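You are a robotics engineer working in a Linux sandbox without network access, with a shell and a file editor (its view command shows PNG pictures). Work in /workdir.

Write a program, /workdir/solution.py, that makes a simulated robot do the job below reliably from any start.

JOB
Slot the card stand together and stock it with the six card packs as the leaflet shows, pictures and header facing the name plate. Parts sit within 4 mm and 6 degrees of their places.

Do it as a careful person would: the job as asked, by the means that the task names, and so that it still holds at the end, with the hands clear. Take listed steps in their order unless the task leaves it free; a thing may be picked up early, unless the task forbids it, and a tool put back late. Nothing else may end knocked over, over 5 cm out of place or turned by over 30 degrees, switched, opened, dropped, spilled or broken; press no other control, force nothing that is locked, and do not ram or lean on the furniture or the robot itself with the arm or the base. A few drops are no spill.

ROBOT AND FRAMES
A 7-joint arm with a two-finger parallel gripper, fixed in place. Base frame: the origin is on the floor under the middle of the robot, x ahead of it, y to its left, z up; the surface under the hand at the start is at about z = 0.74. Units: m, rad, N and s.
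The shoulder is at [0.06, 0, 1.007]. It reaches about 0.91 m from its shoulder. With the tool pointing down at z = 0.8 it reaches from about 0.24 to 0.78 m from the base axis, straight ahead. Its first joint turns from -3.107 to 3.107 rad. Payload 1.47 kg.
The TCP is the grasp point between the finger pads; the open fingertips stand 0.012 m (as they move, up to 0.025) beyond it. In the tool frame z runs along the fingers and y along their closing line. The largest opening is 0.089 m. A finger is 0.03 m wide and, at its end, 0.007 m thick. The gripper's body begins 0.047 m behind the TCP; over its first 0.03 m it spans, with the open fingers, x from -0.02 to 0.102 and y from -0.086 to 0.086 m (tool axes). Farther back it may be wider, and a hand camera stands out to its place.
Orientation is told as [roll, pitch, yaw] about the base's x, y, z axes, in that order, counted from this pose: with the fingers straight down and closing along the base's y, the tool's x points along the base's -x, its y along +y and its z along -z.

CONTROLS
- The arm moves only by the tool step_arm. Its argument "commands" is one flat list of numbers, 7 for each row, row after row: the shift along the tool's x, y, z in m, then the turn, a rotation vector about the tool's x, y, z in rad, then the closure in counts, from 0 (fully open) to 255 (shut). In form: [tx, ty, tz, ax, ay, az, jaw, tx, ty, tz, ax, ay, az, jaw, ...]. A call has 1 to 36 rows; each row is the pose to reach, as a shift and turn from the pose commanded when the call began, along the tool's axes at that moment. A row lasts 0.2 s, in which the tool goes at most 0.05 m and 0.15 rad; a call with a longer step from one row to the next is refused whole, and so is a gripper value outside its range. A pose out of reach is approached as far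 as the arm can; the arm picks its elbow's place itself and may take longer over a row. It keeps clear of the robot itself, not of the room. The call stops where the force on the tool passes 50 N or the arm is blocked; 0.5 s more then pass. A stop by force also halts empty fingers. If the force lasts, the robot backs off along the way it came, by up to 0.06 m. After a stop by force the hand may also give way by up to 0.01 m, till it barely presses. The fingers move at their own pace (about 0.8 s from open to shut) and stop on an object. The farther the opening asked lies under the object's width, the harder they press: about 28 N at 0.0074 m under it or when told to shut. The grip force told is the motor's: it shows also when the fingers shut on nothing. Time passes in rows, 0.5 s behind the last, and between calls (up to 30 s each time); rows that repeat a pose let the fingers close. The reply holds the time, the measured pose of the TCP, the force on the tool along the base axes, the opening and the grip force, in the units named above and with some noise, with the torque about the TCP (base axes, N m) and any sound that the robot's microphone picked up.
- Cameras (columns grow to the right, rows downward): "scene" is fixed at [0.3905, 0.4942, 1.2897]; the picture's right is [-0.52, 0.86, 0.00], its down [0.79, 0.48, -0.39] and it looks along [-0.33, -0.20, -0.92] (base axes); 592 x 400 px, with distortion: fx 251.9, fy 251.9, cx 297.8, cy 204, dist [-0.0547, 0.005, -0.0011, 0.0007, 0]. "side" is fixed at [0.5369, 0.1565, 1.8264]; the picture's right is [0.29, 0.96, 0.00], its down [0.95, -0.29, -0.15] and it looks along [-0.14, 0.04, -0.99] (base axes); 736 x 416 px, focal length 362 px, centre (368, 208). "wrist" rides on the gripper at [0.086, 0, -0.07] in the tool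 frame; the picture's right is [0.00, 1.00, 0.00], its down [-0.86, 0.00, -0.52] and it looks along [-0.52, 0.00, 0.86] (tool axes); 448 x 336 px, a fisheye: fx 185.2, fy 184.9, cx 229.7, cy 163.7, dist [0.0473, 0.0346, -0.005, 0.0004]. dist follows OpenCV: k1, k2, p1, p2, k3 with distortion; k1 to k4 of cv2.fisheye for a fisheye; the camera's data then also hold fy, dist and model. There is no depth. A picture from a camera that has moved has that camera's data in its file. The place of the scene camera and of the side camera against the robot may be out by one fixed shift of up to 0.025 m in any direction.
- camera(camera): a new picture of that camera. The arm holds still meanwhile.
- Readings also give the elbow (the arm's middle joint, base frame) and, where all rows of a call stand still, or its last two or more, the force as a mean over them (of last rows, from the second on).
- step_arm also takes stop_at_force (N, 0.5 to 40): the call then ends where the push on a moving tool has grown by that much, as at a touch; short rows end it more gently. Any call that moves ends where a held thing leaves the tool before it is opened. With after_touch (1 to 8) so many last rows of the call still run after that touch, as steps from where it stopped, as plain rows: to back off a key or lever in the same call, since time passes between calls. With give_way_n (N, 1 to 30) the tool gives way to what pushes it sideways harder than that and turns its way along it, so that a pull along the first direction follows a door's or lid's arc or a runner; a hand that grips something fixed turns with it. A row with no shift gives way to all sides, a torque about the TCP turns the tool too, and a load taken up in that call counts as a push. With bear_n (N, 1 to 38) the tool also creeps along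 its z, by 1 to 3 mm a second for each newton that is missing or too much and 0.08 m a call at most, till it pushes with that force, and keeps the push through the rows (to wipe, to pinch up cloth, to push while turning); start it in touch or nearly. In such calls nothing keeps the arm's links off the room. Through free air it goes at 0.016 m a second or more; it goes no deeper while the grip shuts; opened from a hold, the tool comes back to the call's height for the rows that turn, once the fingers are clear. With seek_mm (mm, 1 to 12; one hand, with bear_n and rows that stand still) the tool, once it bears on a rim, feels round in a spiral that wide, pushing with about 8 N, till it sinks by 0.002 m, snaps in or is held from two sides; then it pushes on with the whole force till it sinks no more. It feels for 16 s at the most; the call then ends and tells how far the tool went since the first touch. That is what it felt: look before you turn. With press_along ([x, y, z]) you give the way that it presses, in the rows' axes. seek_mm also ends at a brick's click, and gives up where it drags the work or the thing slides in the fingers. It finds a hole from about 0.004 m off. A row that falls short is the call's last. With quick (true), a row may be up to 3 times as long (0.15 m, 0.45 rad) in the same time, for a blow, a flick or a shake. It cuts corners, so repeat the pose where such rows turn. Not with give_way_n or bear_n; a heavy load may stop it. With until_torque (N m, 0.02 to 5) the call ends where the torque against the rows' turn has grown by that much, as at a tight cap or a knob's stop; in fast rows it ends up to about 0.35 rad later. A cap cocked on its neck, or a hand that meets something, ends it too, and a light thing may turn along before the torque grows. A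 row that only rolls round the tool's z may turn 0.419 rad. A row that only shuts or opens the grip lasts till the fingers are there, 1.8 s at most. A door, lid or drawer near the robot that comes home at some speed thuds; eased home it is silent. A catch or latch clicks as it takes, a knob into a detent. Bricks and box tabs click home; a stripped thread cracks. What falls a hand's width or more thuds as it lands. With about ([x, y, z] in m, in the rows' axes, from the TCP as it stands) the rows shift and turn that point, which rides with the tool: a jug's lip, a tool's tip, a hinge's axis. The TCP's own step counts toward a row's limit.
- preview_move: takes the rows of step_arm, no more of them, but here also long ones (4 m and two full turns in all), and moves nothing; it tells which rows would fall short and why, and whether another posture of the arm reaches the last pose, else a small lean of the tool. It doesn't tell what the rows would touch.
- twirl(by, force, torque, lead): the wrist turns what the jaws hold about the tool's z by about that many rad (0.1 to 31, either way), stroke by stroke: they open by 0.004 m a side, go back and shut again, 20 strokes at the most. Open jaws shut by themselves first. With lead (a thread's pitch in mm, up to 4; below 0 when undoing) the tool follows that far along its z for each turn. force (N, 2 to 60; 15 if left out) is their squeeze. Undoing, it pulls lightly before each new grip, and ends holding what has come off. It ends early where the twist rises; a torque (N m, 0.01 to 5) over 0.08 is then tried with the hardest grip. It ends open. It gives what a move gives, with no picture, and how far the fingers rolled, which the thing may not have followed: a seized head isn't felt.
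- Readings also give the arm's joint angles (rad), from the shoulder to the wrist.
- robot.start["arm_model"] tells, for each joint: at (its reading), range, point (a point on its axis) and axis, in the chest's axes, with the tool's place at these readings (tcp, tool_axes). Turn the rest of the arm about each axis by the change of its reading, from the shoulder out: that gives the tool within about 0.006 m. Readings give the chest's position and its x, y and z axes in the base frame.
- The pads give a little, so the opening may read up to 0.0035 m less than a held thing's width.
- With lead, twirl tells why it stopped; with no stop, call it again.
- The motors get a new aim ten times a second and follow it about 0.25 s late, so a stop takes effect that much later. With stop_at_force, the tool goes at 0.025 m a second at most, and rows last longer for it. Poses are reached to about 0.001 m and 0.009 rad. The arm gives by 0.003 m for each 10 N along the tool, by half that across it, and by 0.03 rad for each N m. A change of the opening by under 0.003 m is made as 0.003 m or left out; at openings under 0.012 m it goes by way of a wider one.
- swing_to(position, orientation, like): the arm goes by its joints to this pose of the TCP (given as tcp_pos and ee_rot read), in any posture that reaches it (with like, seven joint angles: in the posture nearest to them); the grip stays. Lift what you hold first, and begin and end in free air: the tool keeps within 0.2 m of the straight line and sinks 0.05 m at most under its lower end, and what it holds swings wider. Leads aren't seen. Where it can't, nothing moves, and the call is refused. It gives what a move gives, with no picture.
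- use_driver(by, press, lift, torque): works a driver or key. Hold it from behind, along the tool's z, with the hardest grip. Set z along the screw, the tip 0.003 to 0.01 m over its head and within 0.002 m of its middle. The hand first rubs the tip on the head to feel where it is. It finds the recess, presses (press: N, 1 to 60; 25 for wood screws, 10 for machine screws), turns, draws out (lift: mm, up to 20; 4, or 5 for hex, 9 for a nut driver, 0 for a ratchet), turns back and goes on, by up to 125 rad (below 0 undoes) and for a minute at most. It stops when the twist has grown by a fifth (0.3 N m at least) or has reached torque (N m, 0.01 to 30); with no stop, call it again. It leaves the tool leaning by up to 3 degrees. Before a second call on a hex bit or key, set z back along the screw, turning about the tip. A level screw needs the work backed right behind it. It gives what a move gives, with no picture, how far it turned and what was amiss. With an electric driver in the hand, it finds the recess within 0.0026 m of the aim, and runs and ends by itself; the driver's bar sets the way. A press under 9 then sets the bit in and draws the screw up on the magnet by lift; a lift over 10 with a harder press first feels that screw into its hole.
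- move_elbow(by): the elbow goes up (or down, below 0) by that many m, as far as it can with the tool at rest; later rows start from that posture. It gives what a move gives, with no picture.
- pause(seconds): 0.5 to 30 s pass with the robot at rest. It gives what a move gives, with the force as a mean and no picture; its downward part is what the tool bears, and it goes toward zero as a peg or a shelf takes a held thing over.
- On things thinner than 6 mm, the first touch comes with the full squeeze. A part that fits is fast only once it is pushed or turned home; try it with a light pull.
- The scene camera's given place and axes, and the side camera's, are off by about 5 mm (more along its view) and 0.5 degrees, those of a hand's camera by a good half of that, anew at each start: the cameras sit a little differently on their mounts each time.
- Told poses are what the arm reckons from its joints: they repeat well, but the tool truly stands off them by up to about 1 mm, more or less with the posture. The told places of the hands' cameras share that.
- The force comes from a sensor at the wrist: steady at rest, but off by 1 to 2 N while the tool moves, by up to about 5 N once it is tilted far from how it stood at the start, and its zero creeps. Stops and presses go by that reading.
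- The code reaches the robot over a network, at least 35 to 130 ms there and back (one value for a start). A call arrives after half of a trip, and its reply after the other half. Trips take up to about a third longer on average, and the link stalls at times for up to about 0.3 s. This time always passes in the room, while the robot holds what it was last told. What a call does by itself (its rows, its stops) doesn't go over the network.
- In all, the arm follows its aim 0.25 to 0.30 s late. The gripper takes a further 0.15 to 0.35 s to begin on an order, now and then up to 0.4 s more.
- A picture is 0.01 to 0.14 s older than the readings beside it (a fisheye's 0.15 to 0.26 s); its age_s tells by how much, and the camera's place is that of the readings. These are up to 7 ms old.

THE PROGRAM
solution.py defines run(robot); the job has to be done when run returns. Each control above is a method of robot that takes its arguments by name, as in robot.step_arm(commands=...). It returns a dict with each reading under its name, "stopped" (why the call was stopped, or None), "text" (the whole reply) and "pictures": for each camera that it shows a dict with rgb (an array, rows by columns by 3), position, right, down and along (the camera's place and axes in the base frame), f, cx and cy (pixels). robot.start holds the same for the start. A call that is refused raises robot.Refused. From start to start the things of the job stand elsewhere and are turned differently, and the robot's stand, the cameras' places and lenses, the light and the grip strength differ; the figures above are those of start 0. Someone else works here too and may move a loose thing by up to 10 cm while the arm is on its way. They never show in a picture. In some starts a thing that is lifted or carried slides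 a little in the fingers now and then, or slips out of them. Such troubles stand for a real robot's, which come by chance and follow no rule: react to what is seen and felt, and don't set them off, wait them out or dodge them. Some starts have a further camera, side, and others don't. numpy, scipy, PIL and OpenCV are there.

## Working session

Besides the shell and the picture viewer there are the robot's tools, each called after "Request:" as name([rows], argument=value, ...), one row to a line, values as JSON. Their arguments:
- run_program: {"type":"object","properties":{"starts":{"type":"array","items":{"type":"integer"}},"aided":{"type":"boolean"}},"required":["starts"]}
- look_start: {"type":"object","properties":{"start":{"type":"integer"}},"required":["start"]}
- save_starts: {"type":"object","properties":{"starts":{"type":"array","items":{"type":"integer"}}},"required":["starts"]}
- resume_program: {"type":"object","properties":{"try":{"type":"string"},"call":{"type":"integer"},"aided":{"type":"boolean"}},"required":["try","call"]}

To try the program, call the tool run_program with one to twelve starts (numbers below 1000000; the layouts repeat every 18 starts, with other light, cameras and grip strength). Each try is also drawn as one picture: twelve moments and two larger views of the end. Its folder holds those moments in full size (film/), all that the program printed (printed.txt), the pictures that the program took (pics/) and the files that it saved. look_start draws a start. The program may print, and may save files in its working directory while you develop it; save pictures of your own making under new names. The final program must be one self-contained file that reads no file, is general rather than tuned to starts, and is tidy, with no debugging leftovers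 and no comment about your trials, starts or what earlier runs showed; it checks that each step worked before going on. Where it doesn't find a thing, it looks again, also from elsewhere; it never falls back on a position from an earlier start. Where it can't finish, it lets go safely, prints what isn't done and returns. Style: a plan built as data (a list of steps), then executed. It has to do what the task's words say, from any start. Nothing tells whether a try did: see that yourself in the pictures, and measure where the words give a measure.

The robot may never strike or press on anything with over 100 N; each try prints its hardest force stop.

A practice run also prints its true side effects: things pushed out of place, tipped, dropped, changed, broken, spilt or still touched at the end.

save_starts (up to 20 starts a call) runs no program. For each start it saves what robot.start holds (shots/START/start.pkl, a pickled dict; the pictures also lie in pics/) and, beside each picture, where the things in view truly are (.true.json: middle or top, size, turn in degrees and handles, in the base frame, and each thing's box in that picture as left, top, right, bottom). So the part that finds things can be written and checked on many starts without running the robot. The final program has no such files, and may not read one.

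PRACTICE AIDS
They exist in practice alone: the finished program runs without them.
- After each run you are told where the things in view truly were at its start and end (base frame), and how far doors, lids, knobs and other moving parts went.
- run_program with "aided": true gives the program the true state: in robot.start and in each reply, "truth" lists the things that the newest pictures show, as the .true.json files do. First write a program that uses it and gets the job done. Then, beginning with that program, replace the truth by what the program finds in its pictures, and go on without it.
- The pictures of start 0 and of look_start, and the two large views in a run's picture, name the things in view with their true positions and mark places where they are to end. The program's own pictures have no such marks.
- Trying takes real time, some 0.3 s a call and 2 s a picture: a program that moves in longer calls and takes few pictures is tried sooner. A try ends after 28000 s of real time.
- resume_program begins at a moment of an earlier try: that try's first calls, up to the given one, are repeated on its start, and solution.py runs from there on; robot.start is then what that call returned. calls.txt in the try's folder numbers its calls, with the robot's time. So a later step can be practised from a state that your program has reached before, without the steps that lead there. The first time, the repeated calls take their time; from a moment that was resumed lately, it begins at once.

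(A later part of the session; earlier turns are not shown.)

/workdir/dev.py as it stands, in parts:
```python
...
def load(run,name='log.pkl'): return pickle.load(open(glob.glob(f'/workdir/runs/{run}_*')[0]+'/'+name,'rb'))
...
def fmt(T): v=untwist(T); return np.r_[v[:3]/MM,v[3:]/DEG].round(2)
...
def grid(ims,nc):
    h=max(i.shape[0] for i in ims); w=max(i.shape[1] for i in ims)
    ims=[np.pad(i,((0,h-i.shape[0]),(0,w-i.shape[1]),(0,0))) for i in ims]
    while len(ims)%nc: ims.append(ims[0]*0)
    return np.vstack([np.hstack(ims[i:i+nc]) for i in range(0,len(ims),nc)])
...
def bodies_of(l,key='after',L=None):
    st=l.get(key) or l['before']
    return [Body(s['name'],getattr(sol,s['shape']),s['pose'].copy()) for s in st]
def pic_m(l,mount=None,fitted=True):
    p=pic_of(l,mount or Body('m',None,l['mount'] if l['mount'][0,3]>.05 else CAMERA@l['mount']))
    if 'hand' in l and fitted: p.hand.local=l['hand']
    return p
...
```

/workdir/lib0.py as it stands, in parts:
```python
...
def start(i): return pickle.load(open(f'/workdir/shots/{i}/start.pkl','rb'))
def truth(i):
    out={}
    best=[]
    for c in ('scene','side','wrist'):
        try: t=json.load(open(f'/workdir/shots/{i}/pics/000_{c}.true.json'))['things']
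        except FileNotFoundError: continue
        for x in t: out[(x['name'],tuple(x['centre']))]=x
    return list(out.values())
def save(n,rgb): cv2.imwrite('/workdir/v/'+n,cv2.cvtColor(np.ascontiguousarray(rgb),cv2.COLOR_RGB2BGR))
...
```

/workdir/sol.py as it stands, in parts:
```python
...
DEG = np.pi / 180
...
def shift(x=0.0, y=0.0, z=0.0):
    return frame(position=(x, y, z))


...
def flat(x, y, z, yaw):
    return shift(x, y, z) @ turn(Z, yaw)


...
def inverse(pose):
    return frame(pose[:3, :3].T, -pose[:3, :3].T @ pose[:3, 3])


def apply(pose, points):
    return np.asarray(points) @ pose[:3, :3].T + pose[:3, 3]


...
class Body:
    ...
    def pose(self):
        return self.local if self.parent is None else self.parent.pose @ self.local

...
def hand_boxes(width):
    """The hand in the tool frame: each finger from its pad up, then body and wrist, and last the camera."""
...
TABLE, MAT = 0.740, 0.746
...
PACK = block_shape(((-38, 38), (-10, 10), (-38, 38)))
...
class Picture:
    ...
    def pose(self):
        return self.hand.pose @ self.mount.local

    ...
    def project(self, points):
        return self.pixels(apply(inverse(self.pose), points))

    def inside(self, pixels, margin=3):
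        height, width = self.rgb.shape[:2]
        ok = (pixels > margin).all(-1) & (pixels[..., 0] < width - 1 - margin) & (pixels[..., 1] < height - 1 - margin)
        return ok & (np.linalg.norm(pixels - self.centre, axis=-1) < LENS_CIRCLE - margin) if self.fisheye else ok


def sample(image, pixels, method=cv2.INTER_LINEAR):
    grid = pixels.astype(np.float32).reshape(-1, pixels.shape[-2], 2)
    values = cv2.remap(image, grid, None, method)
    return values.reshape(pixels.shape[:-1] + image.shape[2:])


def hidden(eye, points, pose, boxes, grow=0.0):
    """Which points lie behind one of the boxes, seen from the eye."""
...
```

```bash
cd /workdir && cat src/f_grips.py src/g_arm.py src/h_plan.py
```

```text
# ---------------------------------------------------------------- grips

PAD = np.array([(x, 0, z) for x in np.arange(-14.5, 15) for z in np.arange(-29.5, 0)]) * MM
QUARTERS = [turn(Y, k * 90 * DEG) for k in range(4)]
HALF_TURN = turn(Z, np.pi)


def grips(block, axis, anchor, tilts, depths, offsets=(0,), cost=0.0, copies=(np.eye(4),)):
    """Grips that close on a block along an axis, leaning about that axis, with the tips a depth past an anchor.

    A grip is the tool's pose in the thing's frame, the width between the pads and a cost, which
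    grows as the pads touch less of the block.
    """
    middle, half = box(*block)
    closing, width = np.eye(3)[axis], 2 * half[axis]
    found = []
    for tilt, side, depth, offset in itertools.product(tilts, (1, -1), depths, offsets):
        along = turn(closing, tilt * DEG)[:3, :3] @ -Z
        axes = np.array([np.cross(side * closing, along), side * closing, along]).T
        tips = frame(axes, np.multiply(anchor, MM)) @ shift(offset * MM, 0, depth * MM)
        touching = PAD[(np.abs(apply(tips, PAD) - middle) < half).all(1)]
        if len(touching) >= 45 and touching.std(0).sum() > 6 * MM:
            weakness = 25 / np.sqrt(len(touching)) + abs(offset) / 20
            found += [(copy @ tips @ shift(z=-fingertip(width)), width, cost + weakness) for copy in copies]
    return found


def panel_grips(height):
    return grips(((-98, 98), PLY, (0, height)), 1, (0, 0, height), range(-30, 31, 10), (14, 19))


TILTS = (-62, -55, -45, -35, -25, -15, 0, 15, 25, 35, 45, 55, 62)
SIDE_GRIPS = grips((PLY, (5, 65), (11.5, 110)), 0, (0, 19, 110), (-10, 0, 10), (18,))
DIVIDER = (-1.5, 1.5), (-14.5, 14.5), (3, 53)
PACK_BLOCK = (-38, 38), (-10, 10), (-38, 38)
GRIPS = {
    LEFT_SIDE: SIDE_GRIPS,
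    RIGHT_SIDE: SIDE_GRIPS,
    LOW_RAIL: panel_grips(38),
    TALL_RAIL: panel_grips(72),
    HEADER: panel_grips(125),
    SHELF: (grips(DIVIDER, 0, (0, 0, 53), TILTS, (4, 9, 15, 25), (-12, -6, 0, 6, 12))
            + grips(DIVIDER, 0, (0, 0, 30), (-120, -90, -60, -45, 45, 60, 90, 120), (0, 8), cost=1)
            + grips(DIVIDER, 1, (0, 0, 45), TILTS, (4, 10, 20), (-10, 0, 10))),
    PACK: (grips(PACK_BLOCK, 0, (0, 0, 38), TILTS, (6, 9, 14, 22), (-10, -5, 0, 5, 10), copies=QUARTERS)
           + grips(PACK_BLOCK, 0, (0, 0, 0), (-135, -120, -105, -90, -75, -60, -45, 45, 60, 75, 90, 105, 120, 135),
                   (-4, 0, 6), cost=1, copies=QUARTERS[:2])
           + grips(PACK_BLOCK, 1, (0, 0, 38), TILTS, (15, 28), (-15, 0, 15), copies=QUARTERS)),
}
GRIPS = {shape: [np.array(column) for column in zip(*rows)] for shape, rows in GRIPS.items()}

# How a thing can rest on the mat, best first.
RESTS = {
    SHELF: [np.eye(4)],
    PACK: [shift(z=0.038), *(shift(z=0.010) @ turn(X, a * DEG) for a in (-90, 90)),
           *(shift(z=0.038) @ QUARTERS[k] for k in (1, 3))],
}


def opening(width, tight=False):
    """How wide the fingers open to take a thing of this width, or to let it go in a tight place."""
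    return min(FULL_OPENING, width + (0.004 if tight and width > 0.012 else 0.012 if tight else 0.016))


class Spot:
    """A pose where a thing rests or is to rest, and what each grip costs there.

    way lists the offsets, in the base frame, by which the thing comes down to it.
    """

    def __init__(self, room, shape, pose, way=(0.03 * Z,), taking=False):
        self.room, self.shape, self.pose, self.way, self.taking = room, shape, pose, way, taking
        self.itself = Room([Body("", shape, pose)])
        self.tools = pose @ GRIPS[shape][0]
        self.guess = np.maximum(strain(self.tools), strain(shift(*way[0]) @ self.tools))
        self.known = {}

    def cost(self, grip):
        if grip not in self.known:
            self.known[grip] = self.guess[grip] + self.tightness(grip)
        return self.known[grip]

    def tightness(self, grip):
        tool, width = self.tools[grip], GRIPS[self.shape][1][grip]
        hand = hand_boxes(opening(width, not self.taking))
        if self.itself.gap(tool, hand) < 1.5 * MM:
            return np.inf
        least = np.inf
        for pose in [tool, *(tool @ shift(z=-back) for back in (0.012, 0.025, 0.045)), *(shift(*w) @ tool for w in self.way)]:
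            least = min(least, self.room.gap(pose, hand, 0.008))
            if least < (1.5 if self.taking else 0.8) * MM:
                return np.inf
        return 3 * (1 - least / 0.008) ** 2


def best_grip(start, goals):
    """The cheapest grip that suits a spot and one of the goals: its cost, its number and that goal."""
    guesses = GRIPS[start.shape][2] + start.guess + np.array([goal.guess for goal in goals])
    best = (np.inf, None, None)
    for k, grip in zip(*np.unravel_index(np.argsort(guesses, axis=None), guesses.shape)):
        if guesses[k, grip] >= best[0]:
            break
        if np.isfinite(start.cost(grip)):
            cost = GRIPS[start.shape][2][grip] + start.cost(grip) + goals[k].cost(grip)
            if cost < best[0]:
                best = (cost, grip, goals[k])
    return best


def stopovers(room, shape, bench, near):
    """Free places on the mat to set a thing down for a new grip: a spot to put it on and one to take it from."""
    probe = np.array([box((-30, 30), (-30, 30), (12, 100))])
    places = [bench @ shift(x, y) for x in np.arange(-0.34, 0.35, 0.02) for y in np.arange(-0.22, 0.15, 0.02)]
    loose = Room([body for body in room.bodies if body.shape is not BENCH])

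    def merit(place):
        radius = np.linalg.norm((place[:3, 3] - SHOULDER)[:2])
        return loose.gap(place, probe, 0.07) - 0.3 * max(0, abs(radius - 0.58) - 0.06) - 0.02 * apart(place, near)[0]

    chosen = []
    for place in sorted(places, key=merit, reverse=True):
        if len(chosen) < 4 and all(apart(place, other)[0] > 0.07 for other in chosen):
            chosen.append(place)
    poses = [place @ turn(Z, yaw * DEG) @ rest for rest in RESTS.get(shape, ()) for place in chosen for yaw in range(0, 360, 30)]
    return [(Spot(room, shape, pose), Spot(room, shape, pose, taking=True))
            for pose in poses if loose.gap(pose, shape.boxes) > 0.015]


def plan_grip(start, goals, stops):
    """The first grip and goal of the cheapest way to one of the goals, with as few stopovers as will do."""
    best = best_grip(start, goals)
    if best[0] < 7.5:
        return best
    stops, onward = stops(), {goal: 0.0 for goal in goals}
    for _ in range(3):
        last, onward = onward, {}
        for put, take in stops:
            if put not in last:
                cost, _, goal = best_grip(take, list(last))
                if goal:
                    onward[put] = last[goal] + cost
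        ways = [(cost + onward[put], grip, put) for put in onward for cost, grip, _ in [best_grip(start, [put])]]
        best = min([best, *ways], key=lambda way: way[0])
        if best[2] or not onward:
            break
    return best


# ---------------------------------------------------------------- the arm

class Arm:
    """Moves the tool and keeps track of where it was told to be (aim) and where it is (tool)."""

    def __init__(self, robot):
        self.robot, self.reading = robot, robot.start
        self.jaw, self.correction = 0.0, np.eye(4)
        self.aim = self.tool

    @property
    def told(self):
        return frame(Rotation.from_euler("xyz", self.reading["ee_rot"]).as_matrix(), self.reading["tcp_pos"]) @ DOWN

    @property
    def tool(self):
        return self.correction @ self.told

    @property
    def width(self):
        return self.reading["width"]

    @property
    def spin(self):
        """The wrist's spin as in to_polar, but counted on past half a turn where the last joint is."""
        joint = -self.reading["joint angles"][6]
        return joint + wrap(to_polar(self.aim)[5] - joint)

    def correct(self, tool):
        """Takes note of where the tool truly is."""
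        self.aim = tool @ inverse(self.tool) @ self.aim
        self.correction = tool @ inverse(self.told)

    def send(self, poses, **options):
        """One call. Gives why it stopped, or None."""
        back = inverse(self.aim)
        rows = [float(value) for pose in poses for value in (*untwist(back @ pose), self.jaw)]
        self.reading = self.robot.step_arm(commands=rows, **options)
        distance, angle = apart(self.tool, poses[-1])
        stopped = self.reading["stopped"] or ("it fell short" if distance > 0.005 or angle > 0.04 else None)
        self.aim = self.tool if stopped else poses[-1]
        if stopped and "left the tool" in stopped:
            raise Trouble("it slipped out of the fingers")
        return stopped

    def follow(self, poses, speed):
        """Goes through the poses, easing in and out, at most at this speed in m/s."""
        poses = [self.aim, *poses]
        steps = [untwist(inverse(a) @ b) for a, b in zip(poses, poses[1:])]
        marks = np.cumsum([0] + [max(np.linalg.norm(s[:3]), 0.2 * np.linalg.norm(s[3:]), 1e-6) for s in steps])
        stride, at, k, rows = 0.0, 0.0, 0, []
        while at < marks[-1]:
            stride = min(0.2 * speed, 0.028, stride + 0.006, 0.003 + np.sqrt(0.01 * (marks[-1] - at)))
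            at = min(at + stride, marks[-1])
            k = min(np.searchsorted(marks, at, "right"), len(steps)) - 1
            rows.append(poses[k] @ twist(steps[k] * (at - marks[k]) / (marks[k + 1] - marks[k])))
        rows.append(poses[-1])
        for first in range(0, len(rows), 36):
            stopped = self.send(rows[first:first + 36])
            if stopped:
                raise Trouble(f"a move stopped: {stopped}")

    def move(self, pose, speed=0.06):
        self.follow([pose], speed)

    def feel(self, pose, force, speed=0.025):
        """Goes straight to the pose unless it meets this force; tells whether it did."""
        poses = line(self.aim, pose, 0.2 * speed)
        return any(self.send(poses[first:first + 36], stop_at_force=force) for first in range(0, len(poses), 36))

    def open_to(self, width):
        self.jaw = float(np.clip(255 * (1 - width / FULL_OPENING), 0, 255))
        self.send([self.aim] * 2)

    def look(self, mount):
        return Picture(self.robot.camera(camera="wrist")["pictures"]["wrist"], mount, self.width)


# ---------------------------------------------------------------- the plan

# place: in mm from the middle of the plinth's top, with the name plate towards -y.
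# aim: how far from that place to steer. way: where the part pauses on its way down, from the aim.
Step = namedtuple("Step", "part place aim way reversible")
TIERS = (("rose", 35, 73.5), ("sunflower", 0, 39.5), ("strawberry", -35, 5.5))
PLAN = [
    Step("left side", (-85, 0, -11.5), (0, 0, 0), [(0, 0, 18)], False),
    Step("right side", (85, 0, -11.5), (0, 0, 0), [(0, 0, 18)], False),
    Step("low rail", (0, -52.5, 2), (0, 0, 0), [(0, 0, 35)], True),
    Step("tall rail", (0, -17.5, 2), (0, 0, 0), [(0, 0, 69)], True),
    Step("tall rail", (0, 17.5, 36), (0, 0, 0), [(0, 0, 69)], True),
    Step("header", (0, 52.5, 70), (0, 0, 0), [(0, 0, 69)], False),
    *(Step("shelf", (0, y, z), (0, 0.8, 0), [(0, -5, 66), (0, -5, 41), (0, 0, 39)], True) for _, y, z in TIERS),
    *(Step(f"{kind} pack", (42 * side, y, z + 41), (1.5 * side, 0, 0), [(0, 0, 64)], False)
      for kind, y, z in TIERS for side in (-1, 1)),
]
```

```bash
cd /workdir && cat src/i_worker.py src/z_dev.py dev.py build.sh t3.py
```

```text
# ---------------------------------------------------------------- the worker

SWAY = give(1.2, 1.2, 0.8, 0.1, 0.1, 0.1)
RESTING = give(1.5, 1.5, 0.3, 0.3, 0.3, 1.5)
SEATED = give(0.7, 0.7, 0.4, 0.7, 0.7, 0.5)
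STANDING = give(0.4, 0.4, 0, 0, 0, 0.2)
NUDGES = ((0, 0), (0, 0), (0.9, 0), (-0.9, 0), (0, 1), (0, -1), (0.9, 1), (-0.9, -1), (0.9, -1), (-0.9, 1))


class Worker:
    """Keeps a picture of the bench in mind and carries out the steps of the plan."""

    def __init__(self, robot):
        self.arm = Arm(robot)
        self.mount = Body("camera", None, CAMERA)
        self.things, self.placed, self.held = [], {}, None
        self.bench = self.plinth = None

    def room(self, without=None):
        return Room([body for body in self.things if body is not without])

    def look(self):
        picture = self.arm.look(self.mount)
        if self.held:
            self.held.parent = picture.hand
        return picture

    def measure(self, free):
        """Takes a picture, places the hand by all that it shows, and fits what is free."""
        picture = self.look()
        found = fit([picture], self.things[2:], self.things, {picture.hand: SWAY, **free})
        self.arm.correct(picture.hand.pose)
        return found

    def go(self, pose, speed=0.14):
        load = [(np.eye(4), hand_boxes(round(self.arm.width, 3)))]
        if self.held:
            load.append((self.held.local, self.held.shape.boxes))
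        self.arm.correct(self.arm.told)
        self.arm.follow(route(self.room(self.held), load, self.arm.aim, pose, self.arm.spin), speed)

    # ------------------------------------------------------------ one step

    def goals(self, step, body):
        stand = self.plinth.pose
        way = [stand[:3, :3] @ offset * MM for offset in step.way]
        aim = stand @ shift(*np.add(step.place, step.aim) * MM)
        return [Spot(self.room(body), body.shape, aim @ flip, way) for flip in (np.eye(4), HALF_TURN)[:1 + step.reversible]]

    def choose(self, step):
        """The part to take for a step, the grip, and where to put it: its place or a stopover."""
        options = []
        for body in self.things:
            if body.name == step.part and body not in self.placed.values():
                start, goals = Spot(self.room(body), body.shape, body.pose, taking=True), self.goals(step, body)
                distance = np.linalg.norm(body.pose[:3, 3] - SHOULDER)
                options.append((min(best_grip(start, goals)[0], 20) + distance, body, start, goals))
        for _, body, start, goals in sorted(options, key=lambda option: option[0]):
            _, grip, goal = plan_grip(start, goals, lambda: stopovers(start.room, body.shape, self.bench.pose, self.plinth.pose))
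            if goal:
                return body, grip, goal, goal in goals
        raise Trouble("no such part can be reached")

    def take(self, body, grip):
        arm, (pose, width, _) = self.arm, (column[grip] for column in GRIPS[body.shape])
        arm.open_to(opening(width))
        self.go(body.pose @ pose @ shift(z=-0.045))
        found = self.measure({body: SEATED if body.parent else RESTING})
        self.note("pick", body, found)
        if found[body][0] < 0.6:
            raise Trouble("it is not where it was")
        arm.move(body.pose @ pose @ shift(z=-0.03))
        if arm.feel(body.pose @ pose, 6, 0.025):
            raise Trouble("the fingers met something")
        self.note("down", body, False, 0, fmt(inverse(arm.aim) @ arm.tool))
        arm.open_to(max(0.0, width - 0.008))
        if not -0.004 < arm.width - width < 0.002:
            raise Trouble("the fingers missed it")
        self.held, closing = body, np.abs(pose[:3, 1])
        body.local = inverse(pose)
        self.slack = give(*(0.8 - 0.3 * closing), 0.4, 0.4, 0.4)
        self.note("held", body, self.measure({body: self.slack}))
        arm.move(shift(z=0.018) @ arm.aim, 0.04)

    def put(self, body, goal, final):
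        arm, anchor = self.arm, self.plinth if final else self.bench
        seat = inverse(anchor.pose) @ goal.pose

        def tool_at(offset):
            return shift(*offset) @ anchor.pose @ seat @ inverse(body.local)

        def goes_down(nudge):
            for k, offset in enumerate(goal.way):
                if k and arm.feel(tool_at(offset + nudge), 5):
                    return False
                if k < 2:
                    self.note("hover", body, self.measure({self.plinth: STANDING, body: self.slack}))
                    arm.move(tool_at(offset + nudge), 0.03)
            touched = arm.feel(tool_at(nudge - 0.003 * Z), 5, 0.02)
            left = arm.tool[2, 3] - tool_at(nudge)[2, 3]
            self.note("down", body, touched, left, fmt(inverse(tool_at(nudge)) @ arm.tool))
            return left < 0.006

        self.go(tool_at(goal.way[0]), 0.1)
        for nudge in NUDGES:
            if goes_down(anchor.pose[:3, :2] @ nudge * MM):
                break
            arm.move(shift(z=tool_at(goal.way[0])[2, 3] - arm.aim[2, 3]) @ arm.aim, 0.04)
        else:
            raise Trouble("it does not go in")
        arm.open_to(opening(arm.width, True))
        self.held = None
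        body.put(anchor.pose @ seat, self.plinth if final else None)
        arm.move(arm.aim @ shift(z=-0.045), 0.05)
        self.note("after", body, self.measure({self.plinth: STANDING, body: SEATED if final else RESTING}))

    def carry_out(self, number, step):
        for _ in range(4):
            body, grip, goal, final = self.choose(step)
            self.take(body, grip)
            self.put(body, goal, final)
            if final:
                self.placed[number] = body
                return


import pickle, traceback
np.set_printoptions(suppress=True, precision=2, linewidth=200)
def fmt(T): v = untwist(T); return np.r_[v[:3]/MM, v[3:]/DEG].round(1)
def true_pose(t):
    n=t['name']; c=np.array(t['centre']); yaw=t['yaw']*DEG
    if 'plinth' in n: return 'plinth',PLINTH,flat(c[0],c[1],t['foot_top_z'][1],yaw)
    if 'shelf' in n: return 'shelf',SHELF,flat(c[0],c[1],t['foot_top_z'][0],yaw)
    if 'pack' in n: return n.split()[0]+' pack',PACK,flat(*c,yaw)@turn(X,-t['tilt']*DEG)
SHAPES = {v: k for k, v in list(globals().items()) if isinstance(v, Shape)}
class Dev(Worker):
    def __init__(self, robot):
        super().__init__(robot); self.log = []; self.truth = robot.start.get('truth'); self.tag = 'survey'
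        cam = robot.camera
        def camera(**k):
            r = cam(**k); self.raw = r; return r
        robot.camera = camera
        st = robot.step_arm; seen = set()
        def step_arm(**k):
            r = st(**k); lines = [x for x in r['text'].split('\n') if not any(x.startswith(y) for y in ('t:', 'tcp_pos', 'ee_rot', 'ft_force', 'mean force', 'wrist_t', 'width', 'grip_f', 'joint', 'elbow', 'chest'))]
            key = ''.join(c for c in ' '.join(lines) if not c.isdigit())
            if key not in seen or 'heard' in key: seen.add(key); print('  >>', r['t'], lines, r['stopped'])
            return r
        robot.step_arm = step_arm
    def state(self):
        return [dict(name=b.name, shape=SHAPES[b.shape], pose=b.pose, held=b is self.held, placed=b in self.placed.values()) for b in self.things]
    def look(self):
        p = super().look(); self.pic = p; self.told = p.hand.pose; self.locals = {b: b.local for b in self.things}
        self.log.append(dict(tag=self.tag, pic=self.raw['pictures']['wrist'], width=p.width, q=self.arm.reading['joint angles'], elbow=self.arm.reading['elbow'], truth=self.raw.get('truth'), before=self.state(), mount=self.mount.local))
        return p
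    def note(self, tag, body, *a):
        f = lambda v: ' '.join(f'{x:.1f}' for x in v)
        if tag != 'down':
            found = a[0]
            self.log[-1].update(tag=tag, after=self.state(), name=body.name, index=self.things.index(body), hand=self.pic.hand.pose)
            out = f"{found[body][0]:.2f}/{found[body][1]} d[{f(fmt(inverse(self.locals[body]) @ body.local))}] hand[{f(fmt(inverse(self.told) @ self.pic.hand.pose)[:3])}]"
            out += ' ' + ','.join(f'{b.name}:{v[0]:.1f}' for b, v in found.items() if b is not body and v[0] < .7 and v[1] > 8 * v[0] and v[1])
        else: out = f"{a[0]} {a[1] * 1000:.1f} " + ' '.join(f'[{f(v)}]' for v in a[2:])
        print(len(self.log) - 1, f"t{self.arm.reading['t']:.0f}", tag, body.name, out)
    def survey(self):
        T = self.truth
        lr = [t for t in T if t['name'] == 'low rail'][0]
        K = flat(*lr['centre'][:2], MAT, lr['yaw'] * DEG); B = K @ shift(.25, .236)
        self.bench = Body('bench', BENCH, B); rack = Body('rack', RACK, K)
        self.things = [self.bench, Body('leaflet', LEAFLET, B @ LEAFLET_PLACE), rack]
        self.things += [Body(n.replace('front ', '').replace('back ', ''), s, p, rack) for n, (s, p) in RACK_SLOTS.items()]
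        for t in T:
            r = true_pose(t)
            if r: self.things.append(Body(*r))
        self.plinth = [b for b in self.things if b.name == 'plinth'][0]
        self.arm.open_to(0.004)
        pics = []
        def view(eye, target, *spins):
            pose = vantage(np.array(eye), target, *spins)
            self.arm.follow([p for leg in arch_over(self.arm.aim, pose, 0.99, self.arm.spin) for p in leg] + [pose], 0.16)
            pics.append(self.look())
        c = B[:3, 3]; e = SHOULDER + unit((c - SHOULDER) * (1, 1, 0)) * 0.44; e[2] = 1.2
        view(e, e - Z, (0,))
        for eye, target in (((.15,-.22,.36),(.17,-.18,0)), ((.38,-.25,.34),(.31,-.17,0)), ((.41,-.02,.34),(.31,-.05,0)), ((.15,.04,.34),(.2,0,0)), ((-.12,0,.36),(-.12,-.04,0)), ((-.31,-.19,.36),(-.24,-.14,0))):
            view(apply(B, eye), apply(B, target))
        P = self.plinth.pose[:3, 3]
        for spin in (100, 0, -100):
            d = turn(Z, np.arctan2(P[1], P[0] - .06) + spin * DEG)[:3, 0]
            view(P + 0.27 * Z + 0.1 * d, P, (spin,))
        bodies = self.things[2:]
        free = {self.mount: give(2, 2, 2, .4, .4, .4), **{p.hand: SWAY * .6 for p in pics}}
        free.update({b: SEATED if b.parent else give(2, 2, .1, 0, 0, 1.5) if b.shape in (RACK, PLINTH) else RESTING for b in bodies})
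        found = fit(pics, bodies, self.things, free)
        print('mount', fmt(inverse(CAMERA) @ self.mount.local), np.array([found[b][0] for b in bodies]))
        for l, p in zip(self.log, pics): l.update(hand=p.hand.pose, mount=self.mount.local, after=self.state())
def run(robot):
    w = Dev(robot)
    try:
        w.survey()
        for k, step in enumerate(PLAN): w.carry_out(k, step)
    except Exception:
        print(traceback.format_exc()[-260:])
    finally:
        pickle.dump(w.log, open('log.pkl', 'wb'))
import glob,sys,types,pickle,json
def source(): return ''.join(open(f).read() for f in sorted(glob.glob('/workdir/src/[a-y]_*.py')))
open('/workdir/sol.py','w').write(source())
from sol import *
from lib0 import save,rect,start,truth
np.set_printoptions(suppress=True,precision=3,linewidth=200)
def load(run,name='log.pkl'): return pickle.load(open(glob.glob(f'/workdir/runs/{run}_*')[0]+'/'+name,'rb'))
def pic_of(l,mount=None): return Picture(l['pic'],mount or Body('m',None,CAMERA),l['width'])
def asdict(p): return dict(rgb=np.sqrt(p.rgb*255).astype(np.uint8),position=p.pose[:3,3],right=p.pose[:3,0],down=p.pose[:3,1],along=p.pose[:3,2],f=p.focal[0],fy=p.focal[1],cx=p.centre[0],cy=p.centre[1],dist=p.dist,model='fisheye' if p.fisheye else 'radial')
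def fmt(T): v=untwist(T); return np.r_[v[:3]/MM,v[3:]/DEG].round(2)
def overlay(p,bodies,others=(),s=3,crop=None):
    im=p.rgb/np.percentile(p.rgb,99.5); im=(np.clip(im,0,1)**0.35*255).astype(np.uint8); im=cv2.resize(im,None,fx=s,fy=s,interpolation=cv2.INTER_CUBIC)
    for b in bodies:
        i,px,n=clear_edges(p,b,[*bodies,*others])
        if not len(i): continue
        o,st=nearest_edges(edge_profiles(p,px,n,1.75))
        for q,oo,ss in zip(px,o,st):
            cv2.circle(im,tuple((((q+.5)*s-.5)*16).astype(int)),14,(0,255,0) if abs(oo)<1 and ss>.045 else (255,0,0),-1,cv2.LINE_AA,4)
    if crop is not None: im=im[crop[1]*s:crop[3]*s,crop[0]*s:crop[2]*s]
    return im[::-1,::-1]
def grid(ims,nc):
    h=max(i.shape[0] for i in ims); w=max(i.shape[1] for i in ims)
    ims=[np.pad(i,((0,h-i.shape[0]),(0,w-i.shape[1]),(0,0))) for i in ims]
    while len(ims)%nc: ims.append(ims[0]*0)
    return np.vstack([np.hstack(ims[i:i+nc]) for i in range(0,len(ims),nc)])
def true_pose(t):
    """pose of the shape frame from a truth entry (upright things)"""
    n=t['name']; c=np.array(t['centre']); yaw=t['yaw']*DEG
    if 'plinth' in n: return PLINTH,flat(c[0],c[1],t['foot_top_z'][1],yaw)
    if 'shelf' in n: return SHELF,flat(c[0],c[1],t['foot_top_z'][0],yaw)
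    if 'pack' in n: return PACK,flat(*c,yaw)@turn(X,-t['tilt']*DEG)
    if 'low rail' in n: return LOW_RAIL,flat(c[0],c[1],t['foot_top_z'][0],yaw)
    if 'tall rail' in n: return TALL_RAIL,flat(c[0],c[1],t['foot_top_z'][0],yaw)
    if 'header' in n: return HEADER,flat(c[0],c[1],t['foot_top_z'][0],yaw)
    if 'side' in n: return LEFT_SIDE,flat(c[0],c[1],t['foot_top_z'][0],yaw)
import sol
def bodies_of(l,key='after',L=None):
    st=l.get(key) or l['before']
    return [Body(s['name'],getattr(sol,s['shape']),s['pose'].copy()) for s in st]
def pic_m(l,mount=None,fitted=True):
    p=pic_of(l,mount or Body('m',None,l['mount'] if l['mount'][0,3]>.05 else CAMERA@l['mount']))
    if 'hand' in l and fitted: p.hand.local=l['hand']
    return p
def show(run,idx,s=2,nc=2,crop=(20,0,440,290),key='after'):
    L=load(run); ims=[]
    for i in idx:
        l=L[i]; B=[b for b in bodies_of(l,key) if b.shape is not BENCH]
        im=overlay(pic_m(l),B,s=s,crop=crop).copy(); cv2.putText(im,f"{i} {l['tag']}",(5,25),0,.8,(0,255,255),2); ims.append(im)
    save('s.png',grid(ims,nc))
#!/bin/bash
cd /workdir; cat src/[a-y]_*.py > solution.py; for f in "$@"; do cat src/$f >> solution.py; done; python3 -c "import ast;ast.parse(open('solution.py').read())"
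from dev import *
import time,sys
def world(i):
    T=truth(i)
    lr=[t for t in T if t['name']=='low rail'][0]
    K=flat(*lr['centre'][:2],MAT,lr['yaw']*DEG); B=K@shift(.25,.236)
    W=[Body('bench',BENCH,B),Body('leaflet',LEAFLET,B@LEAFLET_PLACE),Body('rack',RACK,K)]
    W+=[Body(n,s,K@p) for n,(s,p) in RACK_SLOTS.items()]
    for t in T:
        if any(k in t['name'] for k in('plinth','shelf','pack')): W.append(Body(t['name'].split()[-1 if 'pack' not in t['name'] else 0],*true_pose(t)))
    return W,B
up=lambda *w:[np.array(x)*MM for x in w]
STEPS=[('left side',(-85,0,-11.5),up((0,0,17))),('right side',(85,0,-11.5),up((0,0,17))),('low rail',(0,-52.5,2),up((0,0,34))),('front tall rail',(0,-17.5,2),up((0,0,68))),('back tall rail',(0,17.5,36),up((0,0,68))),('header',(0,52.5,70),up((0,0,68)))]
STEPS+=[('shelf',(0,y,z),up((0,-4,65),(0,-4,40),(0,0,39))) for y,z in((35,73.5),(0,39.5),(-35,5.5))]
STEPS+=[(n,(x,y,z+41),up((0,0,62))) for n,y,z in(('rose',35,73.5),('sunflower',0,39.5),('strawberry',-35,5.5)) for x in(-44,44)]
if __name__=='__main__':
  print({k:len(v[0]) for k,v in zip('LRlthsp',GRIPS.values())})
  for i in eval(sys.argv[1]):
    W,B=world(i); pl=[b for b in W if b.name=='plinth'][0]; done=set(); out=[]; t0=time.time()
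    for name,at,way in STEPS:
      for hop in range(4):
        opts=[]
        for b in [b for b in W if b.name==name and b not in done]:
            room=Room([o for o in W if o is not b]); goal=pl.pose@shift(*np.array(at)*MM)
            goals=[Spot(room,b.shape,goal@s,[pl.pose[:3,:3]@w for w in way]) for s in ([np.eye(4),HALF_TURN] if 'rail' in name or name=='shelf' else [np.eye(4)])]
            st=Spot(room,b.shape,b.pose,taking=True)
            opts.append((best_grip(st,goals)[0],b,st,goals,room))
        if not opts: out.append(name+' MISSING'); break
        opts.sort(key=lambda o:(o[0],-reach_left(frame(DOWN[:3,:3],o[1].pose[:3,3]))))
        for _,b,st,goals,room in opts:
            c,g,goal=plan_grip(st,goals,lambda:stopovers(room,b.shape,B,pl.pose))
            if goal: break
        if not goal: out.append(name+' FAIL'); done.add(b); b.put(goals[0].pose); break
        lean=lambda T:int(np.arccos(np.clip(-T[2,2],-1,1))/DEG+.5)
        out.append(f"{name[:3]}{'' if goal in goals else '*'} {c:.1f}/{lean(st.tools[g])}/w{GRIPS[b.shape][1][g]*1000:.0f}")
        b.put(goal.pose)
        if goal in goals: done.add(b); break
    print(i,f'{time.time()-t0:.0f}s',' '.join(out),flush=True)
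```

```bash
cd /workdir && cat lib0.py sheet.py | head -80; ls runs shots; ls shots/0 shots/0/pics; python3 -c "
from dev import *
for t in truth(2): print(t)
"
```

```text
import pickle, json, numpy as np, cv2
def start(i): return pickle.load(open(f'/workdir/shots/{i}/start.pkl','rb'))
def truth(i):
    out={}
    best=[]
    for c in ('scene','side','wrist'):
        try: t=json.load(open(f'/workdir/shots/{i}/pics/000_{c}.true.json'))['things']
        except FileNotFoundError: continue
        for x in t: out[(x['name'],tuple(x['centre']))]=x
    return list(out.values())
def save(n,rgb): cv2.imwrite('/workdir/v/'+n,cv2.cvtColor(np.ascontiguousarray(rgb),cv2.COLOR_RGB2BGR))
def proj(pic,P):
    M=np.array([pic['right'],pic['down'],pic['along']]); Q=(P-np.array(pic['position']))@M.T
    k=pic.get('dist',[0,0,0,0,0])
    if pic.get('model')=='fisheye':
        r=np.hypot(Q[...,0],Q[...,1])+1e-12; th=np.arctan2(r,Q[...,2]); t2=th*th
        d=th*(1+t2*(k[0]+t2*(k[1]+t2*(k[2]+t2*k[3]))))/r
        return np.stack([pic['cx']+pic['f']*d*Q[...,0],pic['cy']+pic['fy']*d*Q[...,1]],-1)
    x=Q[...,0]/Q[...,2]; y=Q[...,1]/Q[...,2]; r2=x*x+y*y; d=1+r2*(k[0]+r2*(k[1]+r2*k[4]))
    return np.stack([pic['cx']+pic['f']*(x*d+2*k[2]*x*y+k[3]*(r2+2*x*x)),pic['cy']+pic.get('fy',pic['f'])*(y*d+k[2]*(r2+2*y*y)+2*k[3]*x*y)],-1)
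def rect(pic,o,ex,ey,xr,yr,s=5000,grid=True,gam=0.7):
    xs=np.arange(xr[0],xr[1],1/s); ys=np.arange(yr[1],yr[0],-1/s)
    P=np.array(o)+xs[None,:,None]*np.array(ex)+ys[:,None,None]*np.array(ey)
    uv=proj(pic,P).astype(np.float32)
    im=cv2.remap(pic['rgb'],uv[...,0],uv[...,1],cv2.INTER_CUBIC).astype(np.float32)
    im=(np.clip(im/np.percentile(im,99),0,1)**gam*255).astype(np.uint8)
    if grid:
        for x in np.arange(np.ceil(xr[0]*100),xr[1]*100):
            c=int(round((x/100-xr[0])*s)); cv2.putText(im,'%d'%(x*10),(c-10,im.shape[0]-3),0,0.35,(0,255,0),1)
            for y in np.arange(np.ceil(yr[0]*100),yr[1]*100):
                r=int(round((yr[1]-y/100)*s)); cv2.circle(im,(c,r),1,(0,255,0),-1)
        for y in np.arange(np.ceil(yr[0]*100),yr[1]*100):
            r=int(round((yr[1]-y/100)*s)); cv2.putText(im,'%d'%(y*10),(0,r+4),0,0.35,(0,255,0),1)
    return im
import sys,pickle,numpy as np,cv2
from lib0 import save
L=pickle.load(open(sys.argv[1],'rb')); idx=eval(sys.argv[2]); sc=float(sys.argv[3]); nc=int(sys.argv[4])
ims=[]
for i in idx:
    im=(L[i]['pic']['rgb'][::-1,::-1][50:] if L[i]['pic']['model']=='fisheye' else L[i]['pic']['rgb']).astype(np.float32)/255
    im=(np.clip(im/np.percentile(im,99.5),0,1)**0.7*255).astype(np.uint8)
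    im=cv2.resize(im,None,fx=sc,fy=sc,interpolation=cv2.INTER_CUBIC); cv2.putText(im,str(i),(5,25),0,0.8,(0,255,0),2); ims.append(im)
while len(ims)%nc: ims.append(ims[0]*0)
save('s.png',np.vstack([np.hstack(ims[i:i+nc]) for i in range(0,len(ims),nc)]))
runs:
002_start1
003_start3
004_start3
006_start3
007_start3
008_start3
009_start2
010_start5
011_start5
012_start5
013_start5
014_start11

shots:
0
1
10
1000
1001
11
12
123456
13
14
15
16
17
18
2
20
26
28
3
34
4
5
5003
6
654321
7
77777
8
9
999999
shots/0:
pics
start.pkl

shots/0/pics:
000_scene.json
000_scene.png
000_scene.true.json
000_side.json
000_side.png
000_side.true.json
000_wrist.json
000_wrist.png
000_wrist.true.json
{'name': 'stand plinth', 'centre': [0.53, 0.276, 0.755], 'size': [0.21, 0.15, 0.018], 'yaw': -45.0, 'tilt': 0, 'foot_top_z': [0.746, 0.764], 'box': [350, 99, 428, 199]}
{'name': 'stepped side', 'centre': [0.365, 0.464, 0.824], 'size': [0.012, 0.13, 0.144], 'yaw': -135.0, 'tilt': 0, 'foot_top_z': [0.752, 0.896], 'box': [446, 117, 461, 127]}
{'name': 'stepped side', 'centre': [0.409, 0.508, 0.824], 'size': [0.012, 0.13, 0.144], 'yaw': -135.0, 'tilt': 0, 'foot_top_z': [0.752, 0.896], 'box': [447, 124, 462, 143]}
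{'name': 'low rail', 'centre': [0.269, 0.368, 0.771], 'size': [0.196, 0.005, 0.038], 'yaw': -45.0, 'tilt': 0, 'foot_top_z': [0.752, 0.79], 'box': [419, 50, 457, 94]}
{'name': 'tall rail', 'centre': [0.301, 0.4, 0.788], 'size': [0.196, 0.005, 0.072], 'yaw': -45.0, 'tilt': 0, 'foot_top_z': [0.752, 0.824], 'box': [425, 68, 459, 109]}
{'name': 'tall rail', 'centre': [0.332, 0.431, 0.788], 'size': [0.196, 0.005, 0.072], 'yaw': -45.0, 'tilt': 0, 'foot_top_z': [0.752, 0.824], 'box': [431, 97, 461, 124]}
{'name': 'header panel', 'centre': [0.445, 0.544, 0.814], 'size': [0.196, 0.005, 0.125], 'yaw': -45.0, 'tilt': 0, 'foot_top_z': [0.752, 0.877], 'box': [438, 137, 463, 169]}
{'name': 'divided shelf', 'centre': [0.764, 0.156, 0.772], 'size': [0.162, 0.029, 0.053], 'yaw': -45.0, 'tilt': 0, 'foot_top_z': [0.746, 0.799]}
{'name': 'strawberry card pack', 'centre': [0.758, -0.031, 0.784], 'size': [0.076, 0.02, 0.076], 'yaw': 110.0, 'tilt': 0, 'foot_top_z': [0.746, 0.822], 'box': [257, 219, 293, 253]}
{'name': 'strawberry card pack', 'centre': [0.731, -0.146, 0.75], 'size': [0.076, 0.02, 0.076], 'yaw': -157.0, 'tilt': 90, 'foot_top_z': [0.74, 0.76], 'box': [211, 204, 249, 235]}
{'name': 'divided shelf', 'centre': [0.802, 0.035, 0.772], 'size': [0.162, 0.029, 0.053], 'yaw': 145.0, 'tilt': 0, 'foot_top_z': [0.746, 0.799], 'box': [287, 229, 300, 250]}
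{'name': 'sunflower card pack', 'centre': [0.887, 0.194, 0.784], 'size': [0.076, 0.02, 0.076], 'yaw': -26.0, 'tilt': 0, 'foot_top_z': [0.746, 0.822]}
{'name': 'sunflower card pack', 'centre': [0.632, -0.038, 0.784], 'size': [0.076, 0.02, 0.076], 'yaw': -79.0, 'tilt': 0, 'foot_top_z': [0.746, 0.822], 'box': [259, 185, 299, 220]}
{'name': 'divided shelf', 'centre': [0.629, 0.375, 0.772], 'size': [0.162, 0.029, 0.053], 'yaw': -45.0, 'tilt': 0, 'foot_top_z': [0.746, 0.799], 'box': [380, 165, 423, 203]}
{'name': 'rose card pack', 'centre': [0.672, 0.148, 0.784], 'size': [0.076, 0.02, 0.076], 'yaw': -42.0, 'tilt': 0, 'foot_top_z': [0.746, 0.822], 'box': [323, 189, 367, 232]}
{'name': 'rose card pack', 'centre': [0.692, 0.035, 0.784], 'size': [0.076, 0.02, 0.076], 'yaw': 120.0, 'tilt': 0, 'foot_top_z': [0.746, 0.822], 'box': [285, 215, 299, 238]}
```

View /workdir/start0/pics/000_scene.png

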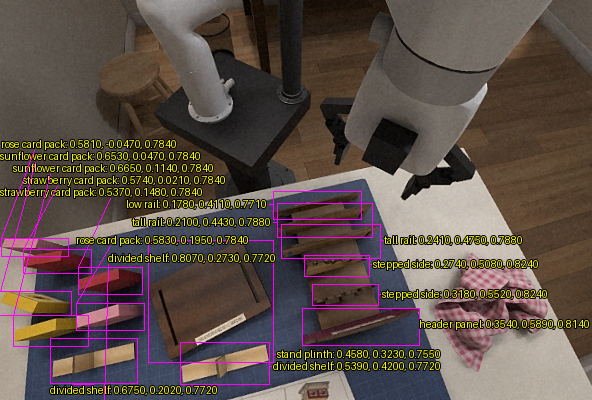

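```bash
cd /workdir && python3 sheet.py runs/014_start11/log.pkl "range(10)" 1.0 4
```

```text
(no output)
```

View /workdir/v/s.png

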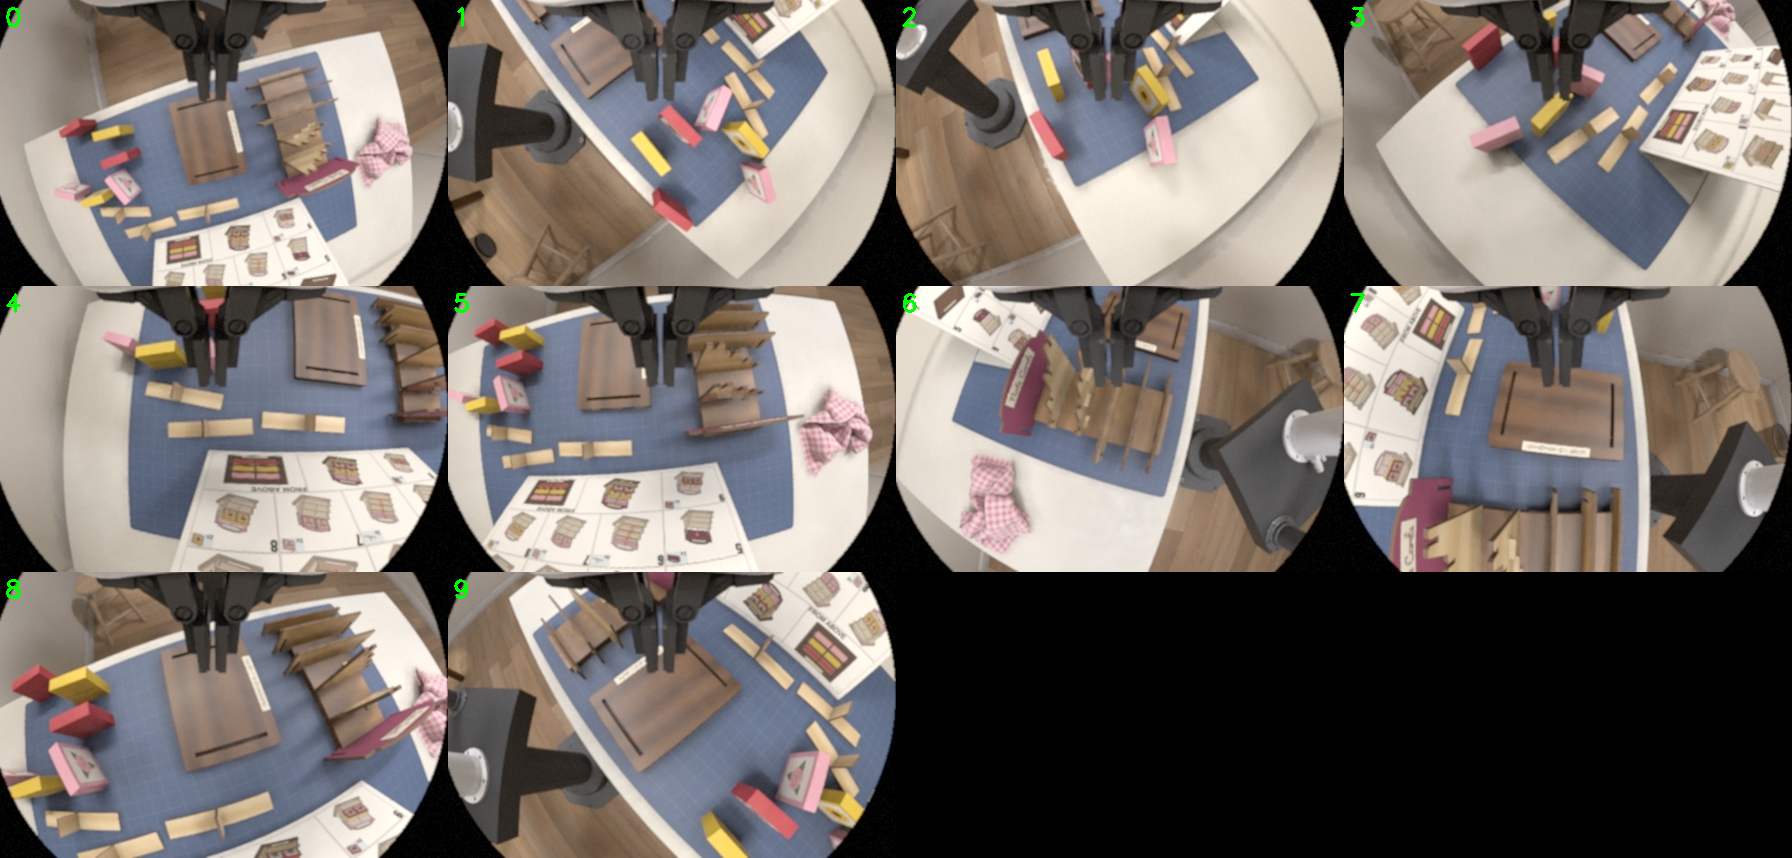

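```bash
cd /workdir && cat > t7.py <<'E'
from dev import *
ims=[]
for i in range(18):
    s=start(i); im=s['pictures']['wrist']['rgb'][::-1,::-1]
    im=cv2.resize(im,None,fx=.62,fy=.62,interpolation=cv2.INTER_AREA).copy(); cv2.putText(im,str(i),(5,25),0,.8,(0,255,0),2); ims.append(im)
    T=truth(i); lr=[t for t in T if t['name']=='low rail'][0]
    K=flat(*lr['centre'][:2],MAT,lr['yaw']*DEG); B=K@shift(.25,.236)
    print(i,np.array(s['tcp_pos']),'bench',fmt(B)[[0,1,5]],'robot in bench',fmt(inverse(B))[:2],list(s['pictures']))
save('s.png',grid(ims,6))
E
python3 t7.py
```

```text
0 [0.19  0.484 1.008] bench [521.65 401.1  -45.  ] robot in bench [ -85.24 -652.49] ['scene', 'wrist', 'side']
1 [-0.005  0.449  1.036] bench [341.51 508.1  -41.  ] robot in bench [  75.6  -607.51] ['scene', 'wrist', 'side']
2 [ 0.439 -0.147  1.008] bench [612.65 358.1  -45.  ] robot in bench [-180.   -686.43] ['scene', 'wrist', 'side']
3 [0.448 0.008 1.023] bench [541.65 287.1  -45.  ] robot in bench [-180.   -586.02] ['scene', 'wrist', 'side']
4 [0.439 0.304 1.04 ] bench [615.65 325.1  -45.  ] robot in bench [-205.45 -665.21] ['scene', 'wrist', 'side']
5 [ 0.453 -0.042  1.049] bench [506.65 393.1  -45.  ] robot in bench [ -80.29 -636.22] ['scene', 'wrist', 'side']
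6 [0.412 0.272 1.066] bench [534.65 310.1  -45.  ] robot in bench [-158.78 -597.33] ['scene', 'wrist', 'side']
7 [0.414 0.207 1.028] bench [634.1  368.11 -47.  ] robot in bench [-163.23 -714.8 ] ['scene', 'wrist', 'side']
8 [ 0.415 -0.204  1.029] bench [576.65 252.1  -45.  ] robot in bench [-229.49 -586.02] ['scene', 'wrist', 'side']
9 [0.327 0.144 1.083] bench [561.51 364.1  -41.  ] robot in bench [-184.91 -643.17] ['scene', 'wrist', 'side']
10 [0.375 0.113 1.068] bench [572.77 319.1  -44.  ] robot in bench [-190.35 -627.42] ['scene', 'wrist', 'side']
11 [ 0.461 -0.271  0.994] bench [619.77 297.1  -44.  ] robot in bench [-239.45 -644.25] ['scene', 'wrist', 'side']
12 [0.16  0.349 1.097] bench [477.65 339.1  -45.  ] robot in bench [ -97.97 -577.53] ['scene', 'wrist', 'side']
13 [0.159 0.329 1.073] bench [552.7 445.1 -42. ] robot in bench [-112.91 -700.6 ] ['scene', 'wrist', 'side']
14 [0.43  0.035 1.015] bench [640.77 278.1  -44.  ] robot in bench [-267.75 -645.17] ['scene', 'wrist', 'side']
15 [ 0.486 -0.008  0.998] bench [546.65 282.1  -45.  ] robot in bench [-187.07 -586.02] ['scene', 'wrist', 'side']
16 [ 0.386 -0.226  1.084] bench [642. -14. -90.] robot in bench [ -14. -642.] ['scene', 'wrist', 'side']
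17 [ 0.462 -0.267  0.988] bench [643.79 251.1  -43.  ] robot in bench [-299.59 -622.71] ['scene', 'wrist', 'side']
```

View /workdir/v/s.png

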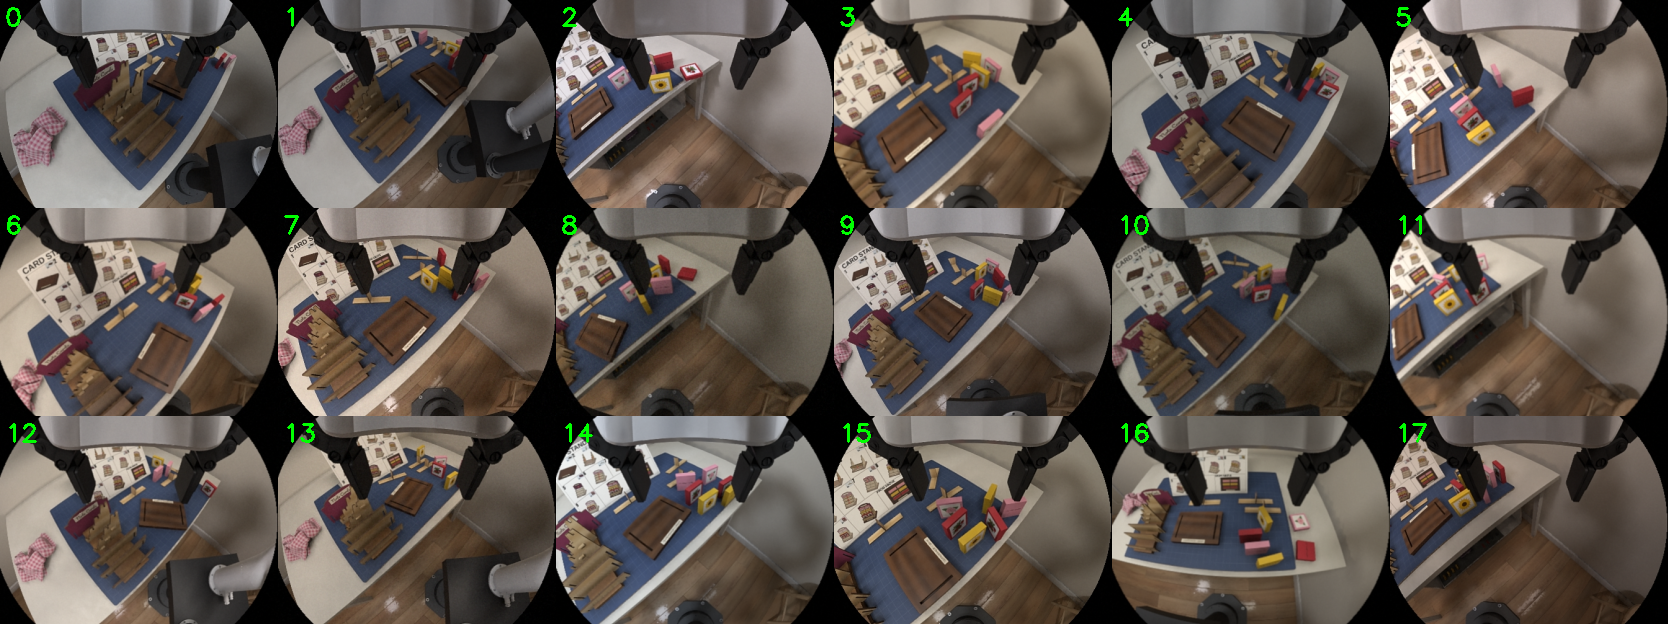

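```bash
cd /workdir && cat > t8.py <<'E'
from dev import *
L=load('014'); out={}
for k,l in enumerate(L):
    if 'after' not in l: continue
    p=pic_m(l); B=bodies_of(l)
    for j,b in enumerate(B):
        if b.shape is not PACK: continue
        for s in (-1,1):
            g=np.linspace(-.04,.04,160); P=np.stack(np.broadcast_arrays(g[None,:]*-s,np.full((1,1),s*.0102),-g[:,None]),-1)
            W=apply(b.pose,P); eye=p.pose[:3,3]; n=b.pose[:3,1]*s; d=eye-W[80,80]; q=(d@n)/np.linalg.norm(d)**2
            px=p.project(W)
            if q<=0 or not p.inside(px).all(): continue
            sub=W[::16,::16].reshape(-1,3); h=hidden(eye,sub,p.hand.pose,hand_boxes(p.width)[:-2])
            for o in B[2:]:
                if o is not b: h|=hidden(eye,sub,o.pose,o.shape.boxes)
            q*=(1-h.mean())**3
            out.setdefault((b.name,s),[]).append((q,k,sample(p.rgb,px,cv2.INTER_CUBIC)))
ims=[]
for key in sorted(out):
    for q,k,im in sorted(out[key],key=lambda t:-t[0])[:4]:
        im=(np.clip(im/np.percentile(im,99.5),0,1)**.5*255).astype(np.uint8); cv2.putText(im,f'{k} {q:.1f}',(3,12),0,.4,(0,0,255),1); ims.append(im)
save('s.png',grid(ims,8))
E
python3 t8.py
```

```text
(no output)
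```

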